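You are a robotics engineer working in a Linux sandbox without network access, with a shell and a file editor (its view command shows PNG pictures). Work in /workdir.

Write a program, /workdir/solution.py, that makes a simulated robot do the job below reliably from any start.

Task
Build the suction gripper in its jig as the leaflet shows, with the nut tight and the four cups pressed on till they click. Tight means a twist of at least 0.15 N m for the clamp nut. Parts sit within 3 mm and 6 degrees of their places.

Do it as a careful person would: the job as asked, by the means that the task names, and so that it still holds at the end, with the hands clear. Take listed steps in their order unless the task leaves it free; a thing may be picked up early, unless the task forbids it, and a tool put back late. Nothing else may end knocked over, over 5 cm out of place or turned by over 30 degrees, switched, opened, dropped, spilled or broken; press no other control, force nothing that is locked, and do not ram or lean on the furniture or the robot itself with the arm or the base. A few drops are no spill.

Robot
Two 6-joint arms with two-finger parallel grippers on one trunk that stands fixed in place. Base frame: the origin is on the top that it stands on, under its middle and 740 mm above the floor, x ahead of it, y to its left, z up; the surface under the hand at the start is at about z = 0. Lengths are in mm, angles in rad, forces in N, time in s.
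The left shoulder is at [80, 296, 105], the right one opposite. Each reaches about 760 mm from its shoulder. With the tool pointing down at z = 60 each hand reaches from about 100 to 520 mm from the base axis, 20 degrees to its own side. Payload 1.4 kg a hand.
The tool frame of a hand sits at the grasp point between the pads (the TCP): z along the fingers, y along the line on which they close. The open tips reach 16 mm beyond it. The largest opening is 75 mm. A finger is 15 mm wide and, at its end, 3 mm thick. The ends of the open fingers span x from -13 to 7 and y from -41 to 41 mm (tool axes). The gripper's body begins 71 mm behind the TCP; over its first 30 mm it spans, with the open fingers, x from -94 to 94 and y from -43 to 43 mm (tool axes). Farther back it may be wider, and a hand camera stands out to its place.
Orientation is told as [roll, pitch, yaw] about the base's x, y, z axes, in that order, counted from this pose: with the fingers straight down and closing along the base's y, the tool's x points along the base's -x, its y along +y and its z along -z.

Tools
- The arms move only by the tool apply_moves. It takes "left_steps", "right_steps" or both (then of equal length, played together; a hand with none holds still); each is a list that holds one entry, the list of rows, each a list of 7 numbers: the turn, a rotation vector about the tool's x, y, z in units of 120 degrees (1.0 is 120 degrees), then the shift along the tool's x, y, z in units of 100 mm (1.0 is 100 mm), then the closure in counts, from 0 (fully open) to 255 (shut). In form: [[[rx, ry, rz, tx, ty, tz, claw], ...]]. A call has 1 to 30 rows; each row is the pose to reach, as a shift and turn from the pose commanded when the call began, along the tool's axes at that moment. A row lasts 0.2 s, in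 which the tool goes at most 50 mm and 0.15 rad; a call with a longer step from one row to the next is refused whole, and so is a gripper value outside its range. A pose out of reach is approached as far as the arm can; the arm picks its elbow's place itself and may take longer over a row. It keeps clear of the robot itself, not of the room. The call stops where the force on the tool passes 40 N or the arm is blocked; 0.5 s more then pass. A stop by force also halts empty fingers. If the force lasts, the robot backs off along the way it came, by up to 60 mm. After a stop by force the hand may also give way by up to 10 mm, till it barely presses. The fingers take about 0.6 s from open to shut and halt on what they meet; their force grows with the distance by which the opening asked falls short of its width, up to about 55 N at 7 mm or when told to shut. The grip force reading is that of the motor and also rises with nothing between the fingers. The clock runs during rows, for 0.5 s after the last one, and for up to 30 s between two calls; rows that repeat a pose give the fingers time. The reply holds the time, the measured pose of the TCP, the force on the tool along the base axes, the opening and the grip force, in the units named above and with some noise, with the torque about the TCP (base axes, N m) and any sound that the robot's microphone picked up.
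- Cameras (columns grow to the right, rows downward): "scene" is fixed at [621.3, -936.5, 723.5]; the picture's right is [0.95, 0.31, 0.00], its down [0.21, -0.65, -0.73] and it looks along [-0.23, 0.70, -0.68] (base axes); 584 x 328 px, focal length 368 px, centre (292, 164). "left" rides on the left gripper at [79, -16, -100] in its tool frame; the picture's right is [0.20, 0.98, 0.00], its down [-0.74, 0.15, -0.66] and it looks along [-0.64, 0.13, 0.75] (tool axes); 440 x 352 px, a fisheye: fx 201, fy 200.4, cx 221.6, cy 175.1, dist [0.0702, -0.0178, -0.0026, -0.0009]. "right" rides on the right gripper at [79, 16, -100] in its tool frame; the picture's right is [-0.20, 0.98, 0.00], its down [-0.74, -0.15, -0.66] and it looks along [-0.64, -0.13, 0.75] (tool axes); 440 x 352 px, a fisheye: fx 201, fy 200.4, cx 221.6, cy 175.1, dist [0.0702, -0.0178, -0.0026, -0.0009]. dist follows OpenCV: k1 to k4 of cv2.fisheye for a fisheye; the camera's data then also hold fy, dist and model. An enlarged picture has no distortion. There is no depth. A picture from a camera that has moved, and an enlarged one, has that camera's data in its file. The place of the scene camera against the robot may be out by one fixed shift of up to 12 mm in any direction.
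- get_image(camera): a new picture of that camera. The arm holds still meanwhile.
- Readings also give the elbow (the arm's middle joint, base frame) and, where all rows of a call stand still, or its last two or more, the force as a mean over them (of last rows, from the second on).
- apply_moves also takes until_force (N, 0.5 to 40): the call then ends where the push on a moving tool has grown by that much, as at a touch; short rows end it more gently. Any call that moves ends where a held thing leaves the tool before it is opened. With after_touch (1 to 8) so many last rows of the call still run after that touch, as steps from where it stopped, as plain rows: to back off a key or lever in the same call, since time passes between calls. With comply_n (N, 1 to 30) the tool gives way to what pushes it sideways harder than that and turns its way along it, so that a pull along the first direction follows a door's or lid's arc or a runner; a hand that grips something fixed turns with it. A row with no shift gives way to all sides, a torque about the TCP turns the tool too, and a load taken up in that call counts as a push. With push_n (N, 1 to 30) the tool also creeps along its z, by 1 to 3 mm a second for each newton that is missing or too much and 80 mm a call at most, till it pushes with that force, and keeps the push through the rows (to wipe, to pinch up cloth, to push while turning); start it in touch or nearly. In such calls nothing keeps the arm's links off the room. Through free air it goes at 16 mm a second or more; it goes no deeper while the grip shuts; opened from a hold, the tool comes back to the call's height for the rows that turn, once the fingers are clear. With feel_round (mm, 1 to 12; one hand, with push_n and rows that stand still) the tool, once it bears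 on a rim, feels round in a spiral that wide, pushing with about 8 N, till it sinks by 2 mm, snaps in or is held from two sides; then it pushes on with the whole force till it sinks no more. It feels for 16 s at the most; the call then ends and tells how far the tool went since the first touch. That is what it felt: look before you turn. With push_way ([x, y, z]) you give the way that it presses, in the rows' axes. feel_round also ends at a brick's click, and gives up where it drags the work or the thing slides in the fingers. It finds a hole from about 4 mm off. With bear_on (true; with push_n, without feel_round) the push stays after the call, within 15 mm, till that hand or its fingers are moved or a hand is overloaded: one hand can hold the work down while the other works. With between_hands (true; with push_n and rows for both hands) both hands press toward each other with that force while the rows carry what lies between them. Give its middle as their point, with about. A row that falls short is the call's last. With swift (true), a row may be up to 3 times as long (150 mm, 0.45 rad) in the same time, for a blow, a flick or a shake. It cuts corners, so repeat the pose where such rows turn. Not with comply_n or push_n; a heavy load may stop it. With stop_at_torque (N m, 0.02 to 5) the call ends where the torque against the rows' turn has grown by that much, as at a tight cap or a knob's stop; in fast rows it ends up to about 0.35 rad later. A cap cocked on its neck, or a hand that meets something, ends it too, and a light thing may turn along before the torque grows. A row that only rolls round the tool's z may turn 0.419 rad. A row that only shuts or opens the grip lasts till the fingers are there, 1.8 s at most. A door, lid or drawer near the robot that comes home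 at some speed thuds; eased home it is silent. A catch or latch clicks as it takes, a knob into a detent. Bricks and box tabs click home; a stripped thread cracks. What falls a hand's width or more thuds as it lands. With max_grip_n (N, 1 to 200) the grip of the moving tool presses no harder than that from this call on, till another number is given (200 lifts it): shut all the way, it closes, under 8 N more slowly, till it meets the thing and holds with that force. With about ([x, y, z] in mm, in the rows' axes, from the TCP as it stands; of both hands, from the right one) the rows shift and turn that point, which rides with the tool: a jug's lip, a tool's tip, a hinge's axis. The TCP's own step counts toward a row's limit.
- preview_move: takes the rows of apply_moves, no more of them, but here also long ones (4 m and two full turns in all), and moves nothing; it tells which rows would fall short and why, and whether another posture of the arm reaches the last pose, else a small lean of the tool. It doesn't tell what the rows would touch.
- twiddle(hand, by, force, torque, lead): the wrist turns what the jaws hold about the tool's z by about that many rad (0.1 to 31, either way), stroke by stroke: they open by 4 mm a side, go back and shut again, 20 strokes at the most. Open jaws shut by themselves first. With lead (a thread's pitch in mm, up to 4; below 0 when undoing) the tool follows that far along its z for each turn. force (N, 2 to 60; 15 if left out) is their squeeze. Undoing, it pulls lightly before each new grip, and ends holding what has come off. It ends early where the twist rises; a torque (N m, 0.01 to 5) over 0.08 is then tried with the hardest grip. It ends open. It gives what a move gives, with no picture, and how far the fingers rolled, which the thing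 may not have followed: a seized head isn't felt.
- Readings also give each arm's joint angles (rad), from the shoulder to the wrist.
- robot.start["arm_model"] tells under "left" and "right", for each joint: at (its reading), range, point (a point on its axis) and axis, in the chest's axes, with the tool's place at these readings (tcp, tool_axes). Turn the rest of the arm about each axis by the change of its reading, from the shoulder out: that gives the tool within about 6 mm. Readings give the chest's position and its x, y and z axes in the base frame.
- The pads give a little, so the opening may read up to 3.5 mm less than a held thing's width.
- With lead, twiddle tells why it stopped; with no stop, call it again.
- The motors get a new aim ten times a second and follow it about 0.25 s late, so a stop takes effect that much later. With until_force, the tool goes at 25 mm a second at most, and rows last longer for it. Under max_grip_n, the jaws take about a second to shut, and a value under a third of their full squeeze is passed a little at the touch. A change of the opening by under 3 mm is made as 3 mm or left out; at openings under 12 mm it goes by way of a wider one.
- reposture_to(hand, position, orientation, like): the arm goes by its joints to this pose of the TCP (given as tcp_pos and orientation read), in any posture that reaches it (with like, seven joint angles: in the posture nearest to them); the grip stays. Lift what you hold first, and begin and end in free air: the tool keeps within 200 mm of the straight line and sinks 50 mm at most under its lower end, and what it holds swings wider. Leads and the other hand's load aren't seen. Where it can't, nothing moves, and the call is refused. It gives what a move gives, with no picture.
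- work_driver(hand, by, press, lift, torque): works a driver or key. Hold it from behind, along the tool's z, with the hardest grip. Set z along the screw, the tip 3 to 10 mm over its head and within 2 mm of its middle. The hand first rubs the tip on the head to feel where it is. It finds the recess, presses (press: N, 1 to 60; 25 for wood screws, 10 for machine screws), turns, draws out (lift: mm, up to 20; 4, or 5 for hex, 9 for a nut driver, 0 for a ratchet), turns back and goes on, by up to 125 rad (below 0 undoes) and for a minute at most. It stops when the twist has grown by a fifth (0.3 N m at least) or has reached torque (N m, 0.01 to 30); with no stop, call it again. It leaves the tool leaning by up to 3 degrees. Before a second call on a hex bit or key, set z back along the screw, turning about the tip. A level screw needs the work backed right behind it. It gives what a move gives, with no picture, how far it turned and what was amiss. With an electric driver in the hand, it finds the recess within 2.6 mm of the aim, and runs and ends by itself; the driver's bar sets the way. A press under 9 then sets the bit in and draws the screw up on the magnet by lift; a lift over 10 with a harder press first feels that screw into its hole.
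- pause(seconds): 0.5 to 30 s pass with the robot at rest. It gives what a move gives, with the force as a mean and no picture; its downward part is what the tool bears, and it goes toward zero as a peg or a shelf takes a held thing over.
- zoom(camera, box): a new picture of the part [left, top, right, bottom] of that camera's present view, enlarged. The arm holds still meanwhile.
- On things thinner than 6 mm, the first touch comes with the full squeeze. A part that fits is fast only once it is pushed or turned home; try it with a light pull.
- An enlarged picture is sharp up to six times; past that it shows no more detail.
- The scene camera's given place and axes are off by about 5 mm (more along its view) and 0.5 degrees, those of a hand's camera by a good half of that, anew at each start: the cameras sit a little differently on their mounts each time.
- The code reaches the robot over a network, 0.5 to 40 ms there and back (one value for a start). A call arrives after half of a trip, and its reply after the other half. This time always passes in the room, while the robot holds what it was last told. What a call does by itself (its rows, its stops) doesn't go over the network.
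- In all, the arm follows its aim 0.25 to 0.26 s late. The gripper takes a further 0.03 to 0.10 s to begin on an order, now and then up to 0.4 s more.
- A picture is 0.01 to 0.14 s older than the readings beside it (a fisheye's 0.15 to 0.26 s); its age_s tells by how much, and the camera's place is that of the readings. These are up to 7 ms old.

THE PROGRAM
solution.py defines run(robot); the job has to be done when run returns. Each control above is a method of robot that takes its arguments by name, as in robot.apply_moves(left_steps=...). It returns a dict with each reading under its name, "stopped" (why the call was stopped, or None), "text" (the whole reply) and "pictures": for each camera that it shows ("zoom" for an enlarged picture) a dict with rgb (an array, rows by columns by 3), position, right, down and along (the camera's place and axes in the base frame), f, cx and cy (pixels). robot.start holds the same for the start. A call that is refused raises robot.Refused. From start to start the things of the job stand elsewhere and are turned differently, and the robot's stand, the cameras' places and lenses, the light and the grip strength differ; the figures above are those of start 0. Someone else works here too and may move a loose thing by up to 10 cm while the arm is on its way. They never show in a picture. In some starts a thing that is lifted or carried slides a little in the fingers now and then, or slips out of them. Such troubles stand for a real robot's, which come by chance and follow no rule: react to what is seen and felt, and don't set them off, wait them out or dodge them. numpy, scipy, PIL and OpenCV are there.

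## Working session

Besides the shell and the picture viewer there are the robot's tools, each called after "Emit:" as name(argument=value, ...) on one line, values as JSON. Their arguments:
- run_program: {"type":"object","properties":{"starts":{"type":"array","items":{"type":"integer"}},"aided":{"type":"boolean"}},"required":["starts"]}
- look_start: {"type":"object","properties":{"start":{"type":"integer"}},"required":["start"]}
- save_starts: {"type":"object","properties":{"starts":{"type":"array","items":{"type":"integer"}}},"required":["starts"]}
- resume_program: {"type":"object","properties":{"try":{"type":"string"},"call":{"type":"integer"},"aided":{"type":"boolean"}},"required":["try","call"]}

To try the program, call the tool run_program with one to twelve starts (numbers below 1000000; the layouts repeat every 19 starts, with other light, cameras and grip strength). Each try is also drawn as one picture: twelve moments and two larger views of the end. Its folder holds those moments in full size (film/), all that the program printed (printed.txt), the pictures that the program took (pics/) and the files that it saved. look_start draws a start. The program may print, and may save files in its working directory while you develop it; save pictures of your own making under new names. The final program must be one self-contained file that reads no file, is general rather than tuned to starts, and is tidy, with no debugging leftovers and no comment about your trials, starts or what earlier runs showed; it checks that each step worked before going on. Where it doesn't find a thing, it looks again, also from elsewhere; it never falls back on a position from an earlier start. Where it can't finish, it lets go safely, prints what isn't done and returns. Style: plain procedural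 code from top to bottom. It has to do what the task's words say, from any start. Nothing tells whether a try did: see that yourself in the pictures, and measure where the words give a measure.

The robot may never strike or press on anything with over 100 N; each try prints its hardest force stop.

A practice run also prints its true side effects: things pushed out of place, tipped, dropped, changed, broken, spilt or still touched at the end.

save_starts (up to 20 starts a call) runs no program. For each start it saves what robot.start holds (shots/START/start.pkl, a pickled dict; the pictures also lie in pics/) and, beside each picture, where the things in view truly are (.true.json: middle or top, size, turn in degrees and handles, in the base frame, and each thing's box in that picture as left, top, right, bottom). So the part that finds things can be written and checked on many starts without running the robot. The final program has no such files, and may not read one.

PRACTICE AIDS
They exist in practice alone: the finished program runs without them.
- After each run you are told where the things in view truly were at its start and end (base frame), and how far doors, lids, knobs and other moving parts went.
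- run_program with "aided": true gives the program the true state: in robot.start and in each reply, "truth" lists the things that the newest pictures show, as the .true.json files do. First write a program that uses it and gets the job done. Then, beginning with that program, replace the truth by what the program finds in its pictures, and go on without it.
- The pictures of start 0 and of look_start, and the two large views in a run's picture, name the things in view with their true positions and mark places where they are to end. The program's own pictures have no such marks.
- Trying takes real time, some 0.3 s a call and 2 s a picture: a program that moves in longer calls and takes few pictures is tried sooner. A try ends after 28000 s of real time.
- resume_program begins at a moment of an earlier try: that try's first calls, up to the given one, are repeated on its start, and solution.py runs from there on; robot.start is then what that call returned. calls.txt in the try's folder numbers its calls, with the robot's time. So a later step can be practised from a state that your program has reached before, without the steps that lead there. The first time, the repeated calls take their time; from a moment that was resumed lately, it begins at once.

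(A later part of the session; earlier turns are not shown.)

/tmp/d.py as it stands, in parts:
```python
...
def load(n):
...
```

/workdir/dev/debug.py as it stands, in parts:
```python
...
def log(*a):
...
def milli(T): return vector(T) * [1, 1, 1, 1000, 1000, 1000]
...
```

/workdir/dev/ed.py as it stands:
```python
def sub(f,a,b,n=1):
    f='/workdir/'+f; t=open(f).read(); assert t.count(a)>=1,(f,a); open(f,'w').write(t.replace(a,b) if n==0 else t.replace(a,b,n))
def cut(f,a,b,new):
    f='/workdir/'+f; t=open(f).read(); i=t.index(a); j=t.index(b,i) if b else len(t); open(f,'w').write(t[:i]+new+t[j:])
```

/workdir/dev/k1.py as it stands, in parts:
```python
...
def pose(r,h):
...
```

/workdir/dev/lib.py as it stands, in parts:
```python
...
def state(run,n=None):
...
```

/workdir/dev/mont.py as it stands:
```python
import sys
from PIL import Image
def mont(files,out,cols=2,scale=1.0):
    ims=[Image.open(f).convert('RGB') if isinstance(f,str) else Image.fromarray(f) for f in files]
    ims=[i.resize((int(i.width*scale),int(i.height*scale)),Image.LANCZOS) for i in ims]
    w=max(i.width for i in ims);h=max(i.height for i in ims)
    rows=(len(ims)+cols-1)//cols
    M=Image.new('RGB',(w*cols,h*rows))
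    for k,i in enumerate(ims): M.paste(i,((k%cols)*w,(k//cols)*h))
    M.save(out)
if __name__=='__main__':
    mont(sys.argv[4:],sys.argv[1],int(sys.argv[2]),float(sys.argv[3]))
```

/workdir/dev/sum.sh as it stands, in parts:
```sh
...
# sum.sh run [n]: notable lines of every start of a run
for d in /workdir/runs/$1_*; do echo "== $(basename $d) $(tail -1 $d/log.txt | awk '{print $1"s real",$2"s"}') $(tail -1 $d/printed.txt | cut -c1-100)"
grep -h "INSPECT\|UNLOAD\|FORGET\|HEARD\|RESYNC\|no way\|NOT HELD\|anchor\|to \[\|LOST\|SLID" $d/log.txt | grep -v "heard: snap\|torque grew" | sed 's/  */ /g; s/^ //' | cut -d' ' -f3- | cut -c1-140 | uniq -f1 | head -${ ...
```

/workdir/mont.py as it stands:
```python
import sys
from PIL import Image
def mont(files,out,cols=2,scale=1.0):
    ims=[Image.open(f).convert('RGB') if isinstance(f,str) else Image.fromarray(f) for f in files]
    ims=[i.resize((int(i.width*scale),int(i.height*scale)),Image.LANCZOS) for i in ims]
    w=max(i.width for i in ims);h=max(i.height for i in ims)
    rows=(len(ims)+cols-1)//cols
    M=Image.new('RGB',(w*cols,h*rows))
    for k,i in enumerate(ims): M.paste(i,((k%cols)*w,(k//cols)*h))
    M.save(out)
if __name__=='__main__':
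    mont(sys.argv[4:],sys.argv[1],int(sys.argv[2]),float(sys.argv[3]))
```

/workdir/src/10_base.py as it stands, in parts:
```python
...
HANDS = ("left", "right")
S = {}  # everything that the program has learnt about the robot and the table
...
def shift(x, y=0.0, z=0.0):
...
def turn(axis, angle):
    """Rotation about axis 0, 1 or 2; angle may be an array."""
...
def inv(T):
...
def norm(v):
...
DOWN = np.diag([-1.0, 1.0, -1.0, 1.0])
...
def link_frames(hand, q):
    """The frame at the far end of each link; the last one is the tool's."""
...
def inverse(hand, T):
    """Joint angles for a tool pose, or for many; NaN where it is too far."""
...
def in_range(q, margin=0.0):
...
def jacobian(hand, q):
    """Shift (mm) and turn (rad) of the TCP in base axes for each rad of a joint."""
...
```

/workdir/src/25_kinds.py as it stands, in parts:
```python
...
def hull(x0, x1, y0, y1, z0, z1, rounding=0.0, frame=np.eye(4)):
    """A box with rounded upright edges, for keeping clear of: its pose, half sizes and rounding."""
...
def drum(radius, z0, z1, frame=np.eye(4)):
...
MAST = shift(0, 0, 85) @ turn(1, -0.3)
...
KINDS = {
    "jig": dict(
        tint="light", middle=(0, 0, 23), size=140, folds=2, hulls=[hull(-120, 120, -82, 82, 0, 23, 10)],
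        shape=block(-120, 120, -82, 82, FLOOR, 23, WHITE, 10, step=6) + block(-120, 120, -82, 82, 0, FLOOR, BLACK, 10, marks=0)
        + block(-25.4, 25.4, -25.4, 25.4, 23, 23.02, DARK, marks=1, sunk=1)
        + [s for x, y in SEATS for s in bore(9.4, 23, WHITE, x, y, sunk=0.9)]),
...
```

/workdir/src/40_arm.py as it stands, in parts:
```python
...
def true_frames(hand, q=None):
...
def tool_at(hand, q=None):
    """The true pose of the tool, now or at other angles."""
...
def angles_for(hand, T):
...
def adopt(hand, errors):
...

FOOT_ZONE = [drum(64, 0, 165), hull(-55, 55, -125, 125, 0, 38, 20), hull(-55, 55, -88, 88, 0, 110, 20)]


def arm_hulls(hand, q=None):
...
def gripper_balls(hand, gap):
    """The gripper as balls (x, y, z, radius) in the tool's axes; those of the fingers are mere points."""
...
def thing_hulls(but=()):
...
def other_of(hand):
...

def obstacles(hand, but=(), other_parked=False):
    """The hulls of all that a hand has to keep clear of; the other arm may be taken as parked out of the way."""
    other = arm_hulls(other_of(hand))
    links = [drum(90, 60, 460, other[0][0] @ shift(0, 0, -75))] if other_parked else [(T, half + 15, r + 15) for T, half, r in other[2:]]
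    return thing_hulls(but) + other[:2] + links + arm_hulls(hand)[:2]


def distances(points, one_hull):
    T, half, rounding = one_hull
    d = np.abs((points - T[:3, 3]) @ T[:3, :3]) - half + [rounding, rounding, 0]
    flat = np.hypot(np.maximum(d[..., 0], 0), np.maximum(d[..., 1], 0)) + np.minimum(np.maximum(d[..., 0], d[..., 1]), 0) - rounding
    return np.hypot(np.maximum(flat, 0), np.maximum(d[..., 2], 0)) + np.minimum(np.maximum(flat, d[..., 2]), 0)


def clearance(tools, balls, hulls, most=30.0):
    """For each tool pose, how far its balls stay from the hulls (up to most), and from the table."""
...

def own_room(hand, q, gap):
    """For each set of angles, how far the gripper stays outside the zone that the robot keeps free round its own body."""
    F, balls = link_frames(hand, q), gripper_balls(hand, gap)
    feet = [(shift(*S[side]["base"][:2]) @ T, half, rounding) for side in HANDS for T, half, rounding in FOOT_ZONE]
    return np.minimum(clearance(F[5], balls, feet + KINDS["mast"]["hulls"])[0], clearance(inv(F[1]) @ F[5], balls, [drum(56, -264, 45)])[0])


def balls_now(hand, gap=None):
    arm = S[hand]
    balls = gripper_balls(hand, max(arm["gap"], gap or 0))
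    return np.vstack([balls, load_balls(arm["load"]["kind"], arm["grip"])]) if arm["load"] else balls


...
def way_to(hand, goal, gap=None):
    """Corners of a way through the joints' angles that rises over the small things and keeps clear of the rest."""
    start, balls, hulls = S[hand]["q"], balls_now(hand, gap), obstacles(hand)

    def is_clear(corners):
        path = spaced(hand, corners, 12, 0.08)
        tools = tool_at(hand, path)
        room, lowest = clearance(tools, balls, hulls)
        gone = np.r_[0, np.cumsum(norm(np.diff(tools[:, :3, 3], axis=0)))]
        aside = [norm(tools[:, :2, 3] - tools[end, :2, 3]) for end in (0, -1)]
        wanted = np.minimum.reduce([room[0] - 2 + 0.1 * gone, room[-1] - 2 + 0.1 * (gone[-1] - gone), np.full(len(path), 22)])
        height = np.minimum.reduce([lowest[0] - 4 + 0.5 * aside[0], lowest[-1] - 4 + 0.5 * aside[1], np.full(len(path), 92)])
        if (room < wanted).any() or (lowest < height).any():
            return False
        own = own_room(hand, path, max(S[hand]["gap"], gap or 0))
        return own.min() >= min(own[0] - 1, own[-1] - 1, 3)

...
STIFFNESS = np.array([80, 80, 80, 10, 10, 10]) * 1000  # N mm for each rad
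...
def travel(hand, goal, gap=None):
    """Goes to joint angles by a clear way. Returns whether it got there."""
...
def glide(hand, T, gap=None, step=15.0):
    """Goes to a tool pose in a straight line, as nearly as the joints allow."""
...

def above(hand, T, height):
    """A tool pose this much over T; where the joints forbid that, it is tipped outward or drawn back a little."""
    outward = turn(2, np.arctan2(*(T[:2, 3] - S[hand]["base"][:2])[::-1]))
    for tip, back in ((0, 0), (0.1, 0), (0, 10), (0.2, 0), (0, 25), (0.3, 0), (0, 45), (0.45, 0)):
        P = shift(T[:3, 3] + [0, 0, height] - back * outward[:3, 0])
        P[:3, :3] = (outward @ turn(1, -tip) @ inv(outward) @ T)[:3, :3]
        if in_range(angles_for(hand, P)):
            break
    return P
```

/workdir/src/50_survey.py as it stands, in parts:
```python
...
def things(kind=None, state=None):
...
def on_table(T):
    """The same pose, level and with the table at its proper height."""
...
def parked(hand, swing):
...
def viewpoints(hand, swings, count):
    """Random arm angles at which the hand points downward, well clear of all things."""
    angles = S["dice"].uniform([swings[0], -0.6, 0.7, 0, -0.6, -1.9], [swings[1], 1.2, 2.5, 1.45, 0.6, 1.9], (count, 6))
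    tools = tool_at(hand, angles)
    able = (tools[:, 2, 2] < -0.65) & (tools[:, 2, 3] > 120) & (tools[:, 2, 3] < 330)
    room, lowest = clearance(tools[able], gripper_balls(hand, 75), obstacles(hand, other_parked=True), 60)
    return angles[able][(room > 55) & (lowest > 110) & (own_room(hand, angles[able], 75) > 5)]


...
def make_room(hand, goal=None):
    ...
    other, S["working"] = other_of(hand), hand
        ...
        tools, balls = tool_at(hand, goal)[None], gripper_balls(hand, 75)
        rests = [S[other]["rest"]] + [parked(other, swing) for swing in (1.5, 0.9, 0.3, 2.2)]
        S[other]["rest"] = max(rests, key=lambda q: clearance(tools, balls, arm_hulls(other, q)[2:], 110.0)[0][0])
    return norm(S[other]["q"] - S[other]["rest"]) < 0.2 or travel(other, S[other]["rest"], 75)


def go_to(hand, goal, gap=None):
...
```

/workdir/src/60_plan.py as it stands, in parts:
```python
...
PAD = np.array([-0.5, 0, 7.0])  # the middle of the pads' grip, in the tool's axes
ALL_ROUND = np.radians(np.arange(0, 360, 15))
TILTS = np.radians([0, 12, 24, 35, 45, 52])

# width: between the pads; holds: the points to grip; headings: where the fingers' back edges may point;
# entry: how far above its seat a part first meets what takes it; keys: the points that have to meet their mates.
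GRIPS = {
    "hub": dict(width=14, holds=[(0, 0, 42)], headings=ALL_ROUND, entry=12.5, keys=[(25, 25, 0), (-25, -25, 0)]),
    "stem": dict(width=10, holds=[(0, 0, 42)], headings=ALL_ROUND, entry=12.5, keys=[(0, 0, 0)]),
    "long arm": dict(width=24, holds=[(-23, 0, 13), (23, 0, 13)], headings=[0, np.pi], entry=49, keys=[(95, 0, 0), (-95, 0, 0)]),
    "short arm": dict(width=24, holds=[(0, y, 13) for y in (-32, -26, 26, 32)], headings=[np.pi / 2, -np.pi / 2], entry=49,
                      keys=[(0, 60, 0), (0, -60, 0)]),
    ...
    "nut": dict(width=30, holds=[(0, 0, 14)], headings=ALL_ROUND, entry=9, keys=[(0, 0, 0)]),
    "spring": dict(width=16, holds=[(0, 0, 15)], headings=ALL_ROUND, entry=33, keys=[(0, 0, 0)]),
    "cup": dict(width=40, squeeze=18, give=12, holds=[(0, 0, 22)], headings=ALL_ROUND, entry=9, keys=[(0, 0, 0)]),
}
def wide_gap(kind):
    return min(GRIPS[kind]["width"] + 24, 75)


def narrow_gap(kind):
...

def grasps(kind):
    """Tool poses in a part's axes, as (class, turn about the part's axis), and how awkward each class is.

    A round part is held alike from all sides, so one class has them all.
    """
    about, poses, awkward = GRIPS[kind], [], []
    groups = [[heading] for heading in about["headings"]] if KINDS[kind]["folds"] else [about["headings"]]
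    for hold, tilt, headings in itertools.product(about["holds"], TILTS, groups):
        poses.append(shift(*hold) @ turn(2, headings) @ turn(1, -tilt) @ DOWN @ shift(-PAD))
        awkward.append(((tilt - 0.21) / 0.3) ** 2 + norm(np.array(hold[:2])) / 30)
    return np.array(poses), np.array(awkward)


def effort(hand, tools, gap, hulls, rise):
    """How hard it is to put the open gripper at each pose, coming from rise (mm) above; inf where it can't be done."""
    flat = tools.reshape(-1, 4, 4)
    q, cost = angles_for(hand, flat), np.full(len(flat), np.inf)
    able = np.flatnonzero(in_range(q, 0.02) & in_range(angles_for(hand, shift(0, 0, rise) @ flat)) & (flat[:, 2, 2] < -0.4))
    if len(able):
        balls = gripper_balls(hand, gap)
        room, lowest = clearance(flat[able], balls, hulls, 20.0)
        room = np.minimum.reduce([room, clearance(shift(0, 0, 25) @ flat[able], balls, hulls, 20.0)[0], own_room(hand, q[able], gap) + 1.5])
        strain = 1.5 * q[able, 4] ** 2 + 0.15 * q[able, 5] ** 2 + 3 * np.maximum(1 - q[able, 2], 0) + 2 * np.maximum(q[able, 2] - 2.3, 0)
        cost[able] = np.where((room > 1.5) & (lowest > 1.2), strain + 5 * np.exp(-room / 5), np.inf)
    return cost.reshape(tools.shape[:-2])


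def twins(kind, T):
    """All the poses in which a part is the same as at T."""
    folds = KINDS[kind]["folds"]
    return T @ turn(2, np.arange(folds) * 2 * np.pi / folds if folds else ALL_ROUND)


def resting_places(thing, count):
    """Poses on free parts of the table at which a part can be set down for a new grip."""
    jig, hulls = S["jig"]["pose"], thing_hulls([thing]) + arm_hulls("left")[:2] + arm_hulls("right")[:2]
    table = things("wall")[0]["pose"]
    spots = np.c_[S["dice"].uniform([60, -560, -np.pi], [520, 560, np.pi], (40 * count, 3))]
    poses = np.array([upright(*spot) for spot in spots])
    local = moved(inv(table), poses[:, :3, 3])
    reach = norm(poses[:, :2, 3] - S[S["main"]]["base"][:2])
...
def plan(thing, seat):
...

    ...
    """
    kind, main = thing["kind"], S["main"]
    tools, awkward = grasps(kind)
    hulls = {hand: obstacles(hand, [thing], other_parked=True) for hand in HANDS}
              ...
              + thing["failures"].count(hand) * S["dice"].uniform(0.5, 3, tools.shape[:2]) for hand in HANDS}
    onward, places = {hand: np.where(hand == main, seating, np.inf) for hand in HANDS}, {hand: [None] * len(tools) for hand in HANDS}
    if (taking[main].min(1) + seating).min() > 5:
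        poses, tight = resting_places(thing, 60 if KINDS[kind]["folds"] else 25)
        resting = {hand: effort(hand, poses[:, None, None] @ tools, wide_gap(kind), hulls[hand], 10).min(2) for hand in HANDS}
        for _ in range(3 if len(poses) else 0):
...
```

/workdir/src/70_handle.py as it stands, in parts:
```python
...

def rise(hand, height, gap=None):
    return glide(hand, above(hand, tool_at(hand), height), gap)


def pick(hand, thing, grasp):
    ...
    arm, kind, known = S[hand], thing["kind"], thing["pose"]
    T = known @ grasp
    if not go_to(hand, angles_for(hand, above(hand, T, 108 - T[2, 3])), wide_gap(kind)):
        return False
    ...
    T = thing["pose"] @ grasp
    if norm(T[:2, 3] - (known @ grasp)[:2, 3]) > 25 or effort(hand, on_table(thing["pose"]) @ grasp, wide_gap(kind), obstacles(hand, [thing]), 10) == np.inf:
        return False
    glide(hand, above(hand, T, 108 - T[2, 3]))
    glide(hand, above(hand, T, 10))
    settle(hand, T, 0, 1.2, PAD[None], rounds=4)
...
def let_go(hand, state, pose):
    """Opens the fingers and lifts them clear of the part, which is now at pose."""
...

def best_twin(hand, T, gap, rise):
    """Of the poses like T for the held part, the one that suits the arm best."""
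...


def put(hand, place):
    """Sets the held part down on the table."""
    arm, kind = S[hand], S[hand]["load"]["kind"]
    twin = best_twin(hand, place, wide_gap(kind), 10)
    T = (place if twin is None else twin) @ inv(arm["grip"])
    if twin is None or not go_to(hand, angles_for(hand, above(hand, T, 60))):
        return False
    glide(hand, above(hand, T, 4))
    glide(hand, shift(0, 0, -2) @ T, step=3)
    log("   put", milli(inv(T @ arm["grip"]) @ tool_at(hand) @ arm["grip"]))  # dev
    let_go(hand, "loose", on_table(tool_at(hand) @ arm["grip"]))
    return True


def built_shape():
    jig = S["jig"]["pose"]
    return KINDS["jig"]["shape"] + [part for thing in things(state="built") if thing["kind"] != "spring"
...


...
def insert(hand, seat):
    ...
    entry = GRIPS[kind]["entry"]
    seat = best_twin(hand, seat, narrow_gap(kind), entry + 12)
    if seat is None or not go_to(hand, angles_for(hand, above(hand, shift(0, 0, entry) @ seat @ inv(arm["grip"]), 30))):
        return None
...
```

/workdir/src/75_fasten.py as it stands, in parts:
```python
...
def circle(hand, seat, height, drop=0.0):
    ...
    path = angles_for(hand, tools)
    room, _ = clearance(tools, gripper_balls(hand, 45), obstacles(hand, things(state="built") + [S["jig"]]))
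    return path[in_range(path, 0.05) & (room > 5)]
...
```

```bash
cd /workdir && cat > /tmp/s8.py <<'E'
exec(open('/workdir/dev/lib.py').read())
state('037_start40')
for h in HANDS:
    S[h]['lens']=S[h]['told lens']; adopt(h,np.zeros(19))
D=pickle.load(open('/tmp/oracle.pkl','rb'))
B=np.array([d[4] for d in D])==1
T=np.array([d[3] for d in D]); left=np.array([d[0]=='left' for d in D]); far=np.array([d[1] for d in D])
Q=np.where(left[:,None],inverse('left',T),inverse('right',T))
U=np.where(left[:,None,None],link_frames('left',Q)[1],link_frames('right',Q)[1])
by=np.where(left!=(far==2),300,-300)
Tf=np.array([shift(-60,-y) for y in by])@T; Tu=inv(U)@T
def model(x,detail=False):
    g,cam,dr,dh,ax,ay,ah,bx,by_,bh,m0,m0h,m1,m1h,m2,up,ox,ar,br=x
    out=np.zeros((len(D),7))
    for hand,sel in (('left',left),('right',~left)):
        b=gripper_balls(hand,g); b[b[:,0]>25,3]+=cam
        def d(TT,h): return (distances(b[:,:3]@TT[sel,:3,:3].transpose(0,2,1)+TT[sel,None,:3,3],h)-b[:,3]).min(1)
        out[sel]=np.c_[d(Tf,drum(dr,0,dh)),d(Tf,hull(-ax+ox,ax+ox,-ay,ay,-50,ah,ar)),d(Tf,hull(-bx+ox,bx+ox,-by_,by_,0,bh,br)),d(T,drum(m0,-50,m0h)),d(T,drum(m1,0,m1h)),d(T,drum(m2,0,900,MAST)),d(Tu,drum(up,-264,45))]
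    return out if detail else out.min(1)
def res(x):
    d=model(x); return np.where(B,d,np.minimum(d-1,0))
x0=np.array([40,-8,60,165,50,118,30,50,75,100,58,42,36,110,22,55,0,10,10.])
r=least_squares(lambda x:np.r_[res(x),(x-x0)/30],x0,loss='soft_l1',f_scale=2,diff_step=0.01,max_nfev=14,x_scale=10)
print(dict(zip('g,cam,dr,dh,ax,ay,ah,bx,by_,bh,m0,m0h,m1,m1h,m2,up,ox,ar,br'.split(','),r.x.round().tolist())))
M=model(r.x,True); d=M.min(1)
for i,n in enumerate(['drum','plate','box','mast0','mast1','mast2','upper']):
    s=M.argmin(1)==i
    if (s&B).any(): print(n,'boundary',(s&B).sum(),np.percentile(d[s&B],[0,10,50,90,97,100]).round(),'free',np.percentile(d[s&~B],[0,3,10]).round())
np.save('/tmp/x8.npy',r.x)
E
time python3 /tmp/s8.py
```

```text
{'g': 39.0, 'cam': -11.0, 'dr': 32.0, 'dh': 168.0, 'ax': 41.0, 'ay': 113.0, 'ah': 60.0, 'bx': 47.0, 'by_': 78.0, 'bh': 79.0, 'm0': 55.0, 'm0h': 51.0, 'm1': 21.0, 'm1h': 100.0, 'm2': 18.0, 'up': 55.0, 'ox': -0.0, 'ar': 36.0, 'br': 49.0}
plate boundary 336 [-12.  -1.   1.   3.   7.  39.] free [-29. -15.  -3.]
box boundary 7 [-3. -1.  1.  5.  5.  5.] free [-6. -1.  3.]
mast0 boundary 251 [-6. -1.  0.  3. 19. 41.] free [-19.  -5.  -1.]
mast1 boundary 8 [-6. -3.  1.  3.  4.  4.] free [-16. -12.  -5.]
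mast2 boundary 33 [-3. -2.  2. 12. 30. 33.] free [-16.  -8.  -6.]
upper boundary 179 [-12.  -4.   2.   7.   9.  12.] free [-10.  -3.   0.]
real	1m7.608s
user	0m57.227s
sys	0m11.478s
```

```bash
cd /workdir && python3 - <<'E'
exec(open('dev/ed.py').read())
f='src/40_arm.py'
sub(f,'''FOOT_ZONE = [drum(64, 0, 165), hull(-55, 55, -125, 125, 0, 38, 20), hull(-55, 55, -88, 88, 0, 110, 20)]
''','''FOOT_ZONE = [drum(38, 0, 170), hull(-44, 44, -116, 116, -50, 62, 38), hull(-50, 50, -81, 81, 0, 82, 49)]
MAST_ZONE = [drum(58, -50, 53), drum(25, 0, 100), drum(26, 0, 900, MAST)]
FOREARM = np.array([(0, 0, z, 38) for z in range(-245, 1, 49)] + [(60, 0, -245, 46), (55, 0, -205, 42)], float)
''')
cut(f,'def obstacles(hand','def distances','''def obstacles(hand, but=()):
    """The hulls of all that a hand has to keep clear of on its way."""
    other = arm_hulls(other_of(hand))
    return thing_hulls(but) + other[:2] + [(T, half + 15, r + 15) for T, half, r in other[2:]] + arm_hulls(hand)[:2]


def surroundings(hand, but=()):
    """The hulls round a hand at work, the robot's own zone apart; the other arm is taken as parked out of the way."""
    return thing_hulls([*but, *things("mast")]) + [drum(62, 120, 460, shift(*S[other_of(hand)]["base"][:2]))]


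''')
cut(f,'def own_room(hand','def balls_now','''def own_room(hand, q, gap):
    """For each set of angles, how far the arm stays outside the zone that the robot keeps free round its own body."""
    F, balls = link_frames(hand, q), gripper_balls(hand, gap)
    balls[balls[:, 0] > 25, 3] -= 7  # the robot allows for less of the camera
    feet = [(shift(*S[side]["base"][:2]) @ T, half, rounding) for side in HANDS for T, half, rounding in FOOT_ZONE]
    return np.minimum.reduce([clearance(F[5], balls, feet + MAST_ZONE)[0], clearance(F[2], FOREARM, MAST_ZONE)[0] - 8,
                              clearance(inv(F[1]) @ F[5], balls, [drum(60, -264, 45)])[0]])


''')
sub(f,'''        own = own_room(hand, path, max(S[hand]["gap"], gap or 0))
''','''        own = np.minimum(own_room(hand, path, max(S[hand]["gap"], gap or 0)), clearance(true_frames(hand, path)[2], FOREARM, others)[0])
''')
sub(f,'''    start, balls, hulls = S[hand]["q"], balls_now(hand, gap), obstacles(hand)
''','''    start, balls, hulls = S[hand]["q"], balls_now(hand, gap), obstacles(hand)
    others = hulls[:-2]
''')
s=open(f).read(); i=s.index('def above(hand')
s=s[:i]+'''def backing(tools):
    """The way in which a tool leaves a part, for each mm of height: straight up, or along its fingers if it is tipped backward."""
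    return np.where(tools[..., 2, :1] > 0.05, tools[..., :3, 2] / tools[..., 2, 2:3], [0, 0, 1])


def backed(tools, height):
    poses = tools.copy()
    poses[..., :3, 3] += height * backing(tools)
    return poses


def above(hand, T, height, gap):
    """A tool pose this much over T; where the arm can't be there, it is tipped or shifted a little."""
    outward, poses = turn(2, np.arctan2(*(T[:2, 3] - S[hand]["base"][:2])[::-1])), []
    for tip, out in ((0, 0), (0.1, 0), (0, -10), (0, 10), (0.2, 0), (0, -25), (0, 25), (0.3, 0), (0, -45), (0, 45), (0.2, 30), (0.45, 0)):
        P = shift(out * outward[:3, 0]) @ backed(T, height)
        P[:3, :3] = (outward @ turn(1, -tip) @ inv(outward) @ T)[:3, :3]
        poses.append(P)
    q = angles_for(hand, np.array(poses))
    able = in_range(q) * (1 + (own_room(hand, np.nan_to_num(q), gap) > 0))
    return poses[able.argmax()]
'''
open(f,'w').write(s)

f='src/60_plan.py'
sub(f,'''TILTS = np.radians([0, 12, 24, 35, 45, 52])
''','''TILTS = np.radians([0, 12, 24, 35, 45, 52])
STRETCHES = [(-12, 0), (-24, 0), (-36, 0), (48, 6), (53, 6), (58, 6)]  # tilt (degrees) and loss of depth of grips for hard places
''')
sub(f,'''# entry: how far''','''# high: a point to grip where those can't be reached; entry: how far''')
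sub(f,'"hub": dict(width=14, holds=[(0, 0, 42)],','"hub": dict(width=14, holds=[(0, 0, 42)], high=[(0, 0, 52)],')
sub(f,'"stem": dict(width=10, holds=[(0, 0, 42)],','"stem": dict(width=10, holds=[(0, 0, 42)], high=[(0, 0, 55)],')
sub(f,'"spring": dict(width=16, holds=[(0, 0, 15)],','"spring": dict(width=16, holds=[(0, 0, 15)], high=[(0, 0, 21)],')
sub(f,'holds=[(0, 0, 22)],','holds=[(0, 0, 22)], high=[(0, 0, 28)],')
sub(f,'["width"] + 24, 75)','["width"] + 17, 75)')
cut(f,'def grasps(kind)','def twins','''def grasps(kind):
    """Tool poses in a part's axes, as (class, turn about the part's axis); how awkward each class is; and which are plain.

    A round part is held alike from all sides, so one class has them all. Only a plain grip will do for seating a part.
    """
    about, poses, awkward = GRIPS[kind], [], []
    groups = [[heading] for heading in about["headings"]] if KINDS[kind]["folds"] else [about["headings"]]
    plain = [(hold, tilt, 0) for hold in about["holds"] for tilt in TILTS]
    rare = [(hold, np.radians(tilt), loss) for hold in about["holds"] + about.get("high", []) for tilt, loss in STRETCHES]
    for (hold, tilt, loss), headings in itertools.product(plain + rare, groups):
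        poses.append(shift(*hold) @ turn(2, headings) @ turn(1, -tilt) @ DOWN @ shift(-PAD - [0, 0, loss]))
        awkward.append(((tilt - 0.21) / 0.3) ** 2 + norm(np.array(hold[:2])) / 30 + loss)
    return np.array(poses), np.array(awkward), np.arange(len(poses)) < len(plain) * len(groups)


def effort(hand, tools, gap, hulls, rise=0.0):
    """How hard it is to put the open gripper at each pose, coming from rise (mm) above; inf where it can't be done."""
    flat = tools.reshape(-1, 4, 4)
    q, cost = angles_for(hand, flat), np.full(len(flat), np.inf)
    able = np.flatnonzero(in_range(q, 0.02) & in_range(angles_for(hand, backed(flat, rise))) & (flat[:, 2, 2] < -0.4))
    balls, rooms = gripper_balls(hand, gap), np.full(len(flat), 20.0)
    for height in (0, 25, 55):
        if len(able):
            poses = backed(flat[able], height)
            room, lowest = clearance(poses, balls, hulls, 20.0)
            angles = angles_for(hand, poses)
            own = own_room(hand, np.where(np.isnan(angles), q[able], angles), gap)
            rooms[able] = np.minimum.reduce([rooms[able], room, own + 1.5])
            able = able[(rooms[able] > 1.5) & (lowest > 1.2)]
    strain = 1.5 * q[able, 4] ** 2 + 0.15 * q[able, 5] ** 2 + 3 * np.maximum(1 - q[able, 2], 0) + 2 * np.maximum(q[able, 2] - 2.3, 0)
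    cost[able] = strain + 5 * np.exp(-rooms[able] / 5)
    return cost.reshape(tools.shape[:-2])


def can_press(hand, tools, force):
    """Whether the arm may be ordered so far beyond each pose that it presses down with a force."""
    q = np.nan_to_num(angles_for(hand, tools.reshape(-1, 4, 4)))
    orders = q - force * np.array([jacobian(hand, one)[2] for one in q]) / STIFFNESS
    return (in_range(orders, -0.03) & (own_room(hand, orders, 40) > 0)).reshape(tools.shape[:-2])


''')
cut(f,'    tools, awkward = grasps(kind)','    onward, places =','''    tools, awkward, plain = grasps(kind)
    hulls = {hand: surroundings(hand, [thing]) for hand in HANDS}
    taking = {hand: effort(hand, on_table(thing["pose"]) @ tools, wide_gap(kind), hulls[hand])
              + thing["failures"].count(hand) * S["dice"].uniform(0.5, 3, tools.shape[:2]) for hand in HANDS}
    useful = plain | np.any([taking[hand].min(1) < np.inf for hand in HANDS], axis=0)
    tools, awkward, plain, taking = tools[useful], awkward[useful], plain[useful], {hand: taking[hand][useful] for hand in HANDS}
    seating = np.where(plain, seating_effort(kind, twins(kind, seat)[:, None] @ tools[:, 0]).min(0) + awkward, np.inf)
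''')
sub(f,'''def twins(kind, T):''','''def seating_effort(kind, tools):
    """How hard it is for the main hand to seat a part with the tool at each pose."""
    main = S["main"]
    cost = effort(main, tools, narrow_gap(kind), surroundings(main, things(kind, "loose")), GRIPS[kind]["entry"] + 12)
    if kind == "nut":
        cost[tools[..., 2, 2] > -0.995] = np.inf  # the hand has to turn it about its own axis
    if kind == "cup":
        cost[~can_press(main, tools, 30)] = np.inf
    return cost


def twins(kind, T):''')
sub(f,'wide_gap(kind), hulls[hand], 10).min(2)','wide_gap(kind), hulls[hand]).min(2)')
sub('src/50_survey.py','obstacles(hand, other_parked=True), 60)','surroundings(hand) + KINDS["mast"]["hulls"], 60)')
sub('src/50_survey.py','''        rests = [S[other]["rest"]] + [parked(other, swing) for swing in (1.5, 0.9, 0.3, 2.2)]
        S[other]["rest"] = max(rests, key=lambda q: clearance(tools, balls, arm_hulls(other, q)[2:], 110.0)[0][0])
    return norm(S[other]["q"] - S[other]["rest"]) < 0.2 or travel(other, S[other]["rest"], 75)
''','''        rests = [S[other]["rest"], *[parked(other, swing) for swing in (1.5, 0.9, 0.3, 2.2)], parked(other, 1.5) + [0, 0.65, -0.65, 0, 0, 0]]
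        S[other]["rest"] = max(rests, key=lambda q: clearance(tools, balls, arm_hulls(other, q)[2:], 110.0)[0][0])
    if norm(S[other]["q"] - S[other]["rest"]) < 0.2:
        return True
    if norm(tool_at(hand)[:2, 3] - S[other]["base"][:2]) < 330:
        travel(hand, S[hand]["rest"])
    return travel(other, S[other]["rest"], 75)
''')
f='src/70_handle.py'
sub(f,'return glide(hand, above(hand, tool_at(hand), height), gap)','return glide(hand, above(hand, tool_at(hand), height, S[hand]["gap"]))')
sub(f,'def rise(hand, height, gap=None):','def rise(hand, height):')
sub(f,'above(hand, T, 108 - T[2, 3])','above(hand, T, 108 - T[2, 3], gap)',0)
sub(f,'above(hand, T, 10))','above(hand, T, 10, gap))')
sub(f,'''    T = known @ grasp
    if not go_to(hand, angles_for(hand, above(hand, T, 108 - T[2, 3], gap)), wide_gap(kind)):''','''    T, gap = known @ grasp, wide_gap(kind)
    if not go_to(hand, angles_for(hand, above(hand, T, 108 - T[2, 3], gap)), gap):''')
sub(f,'wide_gap(kind), obstacles(hand, [thing]), 10) == np.inf','gap, surroundings(hand, [thing])) == np.inf')
cut(f,'def best_twin','def built_shape','''def put(hand, place):
    """Sets the held part down on the table."""
    arm, kind = S[hand], S[hand]["load"]["kind"]
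    tools = twins(kind, place) @ inv(arm["grip"])
    cost = effort(hand, shift(0, 0, 3) @ tools, wide_gap(kind), surroundings(hand))
    T = tools[cost.argmin()]
    if cost.min() == np.inf or not go_to(hand, angles_for(hand, above(hand, T, 60, arm["gap"]))):
        return False
    glide(hand, above(hand, T, 4, arm["gap"]))
    glide(hand, shift(0, 0, -2) @ T, step=3)
    log("   put", milli(inv(T @ arm["grip"]) @ tool_at(hand) @ arm["grip"]))  # dev
    let_go(hand, "loose", on_table(tool_at(hand) @ arm["grip"]))
    return True


''')
sub(f,'''    seat = best_twin(hand, seat, narrow_gap(kind), entry + 12)
    if seat is None or not go_to(hand, angles_for(hand, above(hand, shift(0, 0, entry) @ seat @ inv(arm["grip"]), 30))):''','''    cost = seating_effort(kind, shift(0, 0, 3) @ twins(kind, seat) @ inv(arm["grip"]))
    seat = twins(kind, seat)[cost.argmin()]
    if cost.min() == np.inf or not go_to(hand, angles_for(hand, above(hand, shift(0, 0, entry) @ seat @ inv(arm["grip"]), 30, arm["gap"]))):''')
sub('src/75_fasten.py','obstacles(hand, things(state="built") + [S["jig"]])','surroundings(hand, things(state="built") + [S["jig"]])')
E
grep -n "other_parked\|best_twin\|above(" src/*.py | grep -v "gap" ; time python3 dev/plans.py
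```

```text
0 (25s) nut(606,-361)r>6/t35 cup(705,-495)r>6/t52
1 (16s) nut(648,-466)r>7/t45
2 (18s) ejector(545,-631)r>7/t35 nut(608,-439)r>6/t35
3 (47s) spring(358,291)l>5/t12 **spring(380,-24) cup(160,-312)r>6/t12
4 (8s) 
5 (11s) long arm(228,193)l>8/t0
6 (22s) long arm(361,92)r>15/t48 **nut(285,-252) cup(768,-376)r>9/t58
7 (10s) 
8 (33s) short arm(602,-207)r=8/t35 cup(677,-548)r>6/t52
9 (24s) long arm(405,81)l>8/t12 cup(690,-521)r>6/t52
10 (17s) nut(696,-401)r>7/t45
11 (15s) short arm(687,-168)r>9/t45 ejector(656,-384)r>8/t45
12 (32s) **short arm(590,-122) nut(693,-428)r>7/t45 spring(327,256)l>6/t12 cup(744,-307)r>6/t52
13 (14s) nut(544,-576)r>6/t35
14 (10s) 
15 (16s) stem(136,369)l>5/t12 **short arm(399,114) ejector(399,-173)l=6/t35
16 (21s) stem(370,168)l>10/t53 **short arm(714,-575) **ejector(402,-355) nut(589,-190)r>6/t24
17 (15s) cup(716,-501)r>6/t52
18 (19s) **stem(397,125) long arm(282,237)l>8/t0 nut(616,-550)r>7/t35 cup(746,-449)r>8/t58
real	1m41.754s
user	3m5.385s
sys	0m9.335s
```

```bash
cd /workdir && python3 - <<'E'
exec(open('dev/ed.py').read())
f='src/60_plan.py'
sub(f,'''def seating_effort(kind, tools):
    """How hard it is for the main hand to seat a part with the tool at each pose."""
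    main = S["main"]
    cost = effort(main, tools, narrow_gap(kind), surroundings(main, things(kind, "loose")),''','''def seating_effort(thing, tools):
    """How hard it is for the main hand to seat a part with the tool at each pose."""
    main, kind = S["main"], thing["kind"]
    cost = effort(main, tools, narrow_gap(kind), surroundings(main, [thing]),''')
sub(f,'seating_effort(kind, twins','seating_effort(thing, twins')
sub('src/70_handle.py','seating_effort(kind, shift','seating_effort(arm["load"], shift')
E
for s in 42 45 52 39; do echo == $s; grep "plan spring\|relocate spring\|lost spring\|measure spring\|FORGET\|add spring" runs/037_start$s/log.txt | awk '/plan spring/{p=1} p' | sed 's/  */ /g; s/\[ /[/g; s/^ //' | cut -d' ' -f3- | cut -c1-90 | head -17; done
```

```text
== 42
#406 plan spring [285.65 -297.96] right cost 2.0 tilt 12 to None
#408 relocate spring 0.39 0.45 [0.64 -0.86 -1.51] -0.709 203
#408 lost spring [(0.47, array([1.29, -1.23])), (0.1, array([83.66, -83.33]))]
#408 FORGET spring [285.65 -297.96 0. ]
#408 plan spring [216.38 119.74] right cost 2.0 tilt 12 to None
#410 relocate spring 0.35 0.45 [0.2 -0.25 -0.42] 0.774 201
#410 lost spring [(0.49, array([1.16, 1.29])), (0.17, array([2.78, 87.26])), (0.1, array([
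#410 FORGET spring [216.38 119.74 0. ]
#410 plan spring [410.41 121.09] right cost 4.4 tilt 35 to None
#412 relocate spring 0.42 1.1 [-3.55 -0.84 -0.7 ] 0.262 175
#413 relocate spring 0.41 1.57 [1.36 0.28 -1.47] 0.416 915
#413 measure spring 0.64 [0.4 0.02 2.26] z 0.0
#429 plan spring [254.18 218.93] right cost 3.0 tilt 24 to None
#431 relocate spring 0.34 0.53 [1.98 -0.83 -1.11] 0.009 139
#431 lost spring [(0.53, array([-36.93, -99.55])), (0.53, array([2.58, -0.12]))]
#431 FORGET spring [254.18 218.93 -0.55]
#452 add spring [217.51 120.44 0. ] 105.45050977494003
== 45
#400 plan spring [85.36 -95.28] right cost 2.1 tilt 0 to None
#402 relocate spring 0.43 0.26 [-1.03 0.8 -0.59] -2.307 221
#402 lost spring [(0.25, array([-0.99, 0.72])), (0.09, array([91.79, 49.6 ])), (0.09, arra
#402 FORGET spring [85.36 -95.28 0.52]
#402 plan spring [134.18 68.98] right cost 2.0 tilt 12 to None
#405 relocate spring 0.43 0.35 [-1.39 7.19 -1.03] -1.529 208
#405 lost spring [(0.35, array([-1.15, 7.69])), (0.14, array([-14.8 , 90.88]))]
#405 FORGET spring [134.18 68.98 0. ]
#405 plan spring [65.93 127.81] right cost 2.2 tilt 12 to None
#408 relocate spring 0.35 0.38 [1.27 6.77 -1.07] -1.664 208
#408 lost spring [(0.23, array([126.64, 28.33])), (0.15, array([96.66, -27.58])), (0.11, a
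#408 FORGET spring [65.93 127.81 0. ]
#408 plan spring [195.86 147.02] right cost 2.0 tilt 12 to None
#410 plan spring [195.86 147.02] right cost 2.9 tilt 12 to None
#412 plan spring [195.86 147.02] right cost 3.0 tilt 12 to None
#414 relocate spring 0.41 0.36 [-1.8 8.02 -0.52] 0.212 209
#414 lost spring [(0.35, array([-1.83, 7.61])), (0.22, array([-62.82, -71.28])), (0.15, ar
== 52
#378 plan spring [288.69 -298.27] right cost 2.2 tilt 0 to None
#381 relocate spring 0.38 0.45 [0.63 -0.83 -1.47] -1.232 223
#381 lost spring [(0.23, array([-14.28, -67.83])), (0.13, array([3.96, -116.59])), (0.12, 
#381 FORGET spring [288.69 -298.27 0. ]
#381 plan spring [174.35 -50.73] right cost 2.0 tilt 12 to None
#383 relocate spring 0.44 0.79 [-1.45 2.09 1.71] 0.033 214
#384 relocate spring 0.46 1.25 [-0.05 -0.88 1.02] -0.363 1270
#384 measure spring 0.66 [0.09 0.14 0.02] z -0.13
#403 plan spring [239.73 161.77] right cost 2.3 tilt 12 to None
#406 relocate spring 0.41 0.83 [-1.89 0.12 0.25] 0.49 202
#406 relocate spring 0.35 0.95 [-4.01 -2.17 -0.21] 0.072 202
#407 relocate spring 0.42 1.38 [0.26 -0.34 0.28] 0.17 1188
#407 measure spring 0.77 [-0.1 -0.3 0.4] z -0.07
#429 plan spring [308.59 203.2 ] right cost 3.4 tilt 24 to None
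#431 relocate spring 0.36 0.77 [-1.32 -4.08 -1.6 ] -0.209 140
#432 relocate spring 0.42 1.43 [3.52 8.58 0.81] 0.977 981
#432 measure spring 0.95 [0.21 -0.49 0.69] z -0.31
== 39
#458 plan spring [117.63 -56.65] right cost 1.9 tilt 12 to None
#460 relocate spring 0.38 0.5 [-2.43 1.84 1.72] 1.217 205
#460 lost spring [(0.34, array([5.93, -104.29])), (0.21, array([70.16, 59.97])), (0.16, ar
#460 FORGET spring [117.63 -56.65 -1.66]
#460 plan spring [-21.26 69.13] left cost inf tilt 0 to [142.24 -66.9 ]
```

```bash
cd /workdir && grep "add \|stock .* spring\|search" runs/037_start39/log.txt | sed 's/  */ /g; s/\[ /[/g; s/^ //' | cut -d' ' -f3- | cut -c1-150 | grep -v "add [^s]\|add stem\|add short" | head -24; python3 - <<'E'
import pickle,numpy as np
W=pickle.load(open('/workdir/dev/worlds2.pkl','rb'))
print([(k,*T[:2,3].round().astype(int).tolist()) for k,T in W[1]])
E
ls runs/037_start39/film | head -3; cat runs/037_start39/printed.txt | tail -3
```

```text
#17 stock scene spring [(0.65, 0.52, 78, 28), (0.61, 0.43, -17, 61), (0.56, 0.4, 117, -56), (0.37, 0.28, 503, 435), (0.24, 0.29, 916, -47), (0.18, 0.2
#17 add spring [77.86 28.24 0. ] 49.116708772742776
#62 search right [134.19 -98.55 15. ] 97 297 ['long arm', 'spring']
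#62 stock right spring [(0.39, 0.33, 114, -56), (0.36, 0.36, 125, -161), (0.18, 0.31, 180, 7), (0.16, 0.33, 92, -224), (0.14, 0.26, 203, 48), (0.08, 0
#65 search right [190.46 123.91 15. ] 117 247 ['spring']
#65 stock right spring [(1.11, 0.46, -21, 69), (0.24, 0.29, 330, 19), (0.23, 0.37, 116, -54), (0.14, 0.29, 205, -30), (0.06, 0.27, 362, 141)]
#65 add spring [-21.22 69.11 0. ] -115.76586684297295
#67 search right [352.84 -393.59 15. ] 94 211 ['spring']
#67 stock right spring [(0.12, 0.27, 537, -383), (0.08, 0.27, 604, -371)]
#69 search right [536.8 -145.52 15. ] 95 175 ['spring']
#69 stock right spring [(0.29, 0.26, 458, 91), (0.26, 0.39, 587, -48)]
#71 search right [330.79 -290.96 15. ] 94 155 ['spring']
#71 stock right spring [(0.16, 0.35, 93, -234), (0.01, 0.29, 240, -208)]
#74 search right [338.85 45.19 15. ] 99 139 ['spring']
#74 stock right spring [(0.28, 0.31, 117, -56), (0.13, 0.34, 317, 299), (0.11, 0.26, 320, 18), (0.09, 0.25, 446, -27), (0.08, 0.34, 169, 182)]
#76 search right [157.56 158.55 15. ] 82 126 ['spring']
#76 stock right spring [(0.22, 0.25, 241, 261), (0.14, 0.3, 250, 273), (0.07, 0.29, 287, 334), (0.06, 0.32, 302, 337)]
#78 search right [410.57 -496.24 15. ] 113 117 ['spring']
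#78 stock right spring [(0.2, 0.25, 276, -688), (0.18, 0.31, 505, -564), (0.09, 0.31, 548, -673), (0.09, 0.25, 503, -600)]
#81 search left [44.83 -181.43 15. ] 108 106 ['spring']
#81 stock left spring [(0.25, 0.36, 122, -161), (0.21, 0.33, 114, -57), (0.14, 0.3, 175, -172), (0.12, 0.25, 119, 9)]
#83 search left [274.66 235.82 15. ] 97 94 ['spring']
#83 stock left spring [(0.18, 0.4, 427, 368), (0.16, 0.35, 445, 26), (0.14, 0.35, 315, 129), (0.07, 0.36, 380, 422)]
#85 search left [35.33 10.16 15. ] 81 86 ['spring']
[('mast', 0, 0), ('jig', 338, -88), ('leaflet', 531, 190), ('wall', 609, 268), ('tray', 729, -224), ('hub', 433, 12), ('long arm', 233, 181), ('short arm', 542, -113), ('ejector', 499, -274), ('stem', 32, 177), ('stem', 43, 82), ('spring', 113, -42), ('stem', 238, 70), ('spring', 74, 43), ('stem', 398, 115), ('spring', -21, 82), ('nut', 648, -466), ('cup', 604, -246), ('cup', 403, -358), ('cup', 574, -420), ('cup', 389, -464)]
00_0s.png
01_51s.png
02_78s.png
None ['spring']
failed 9 spring
```

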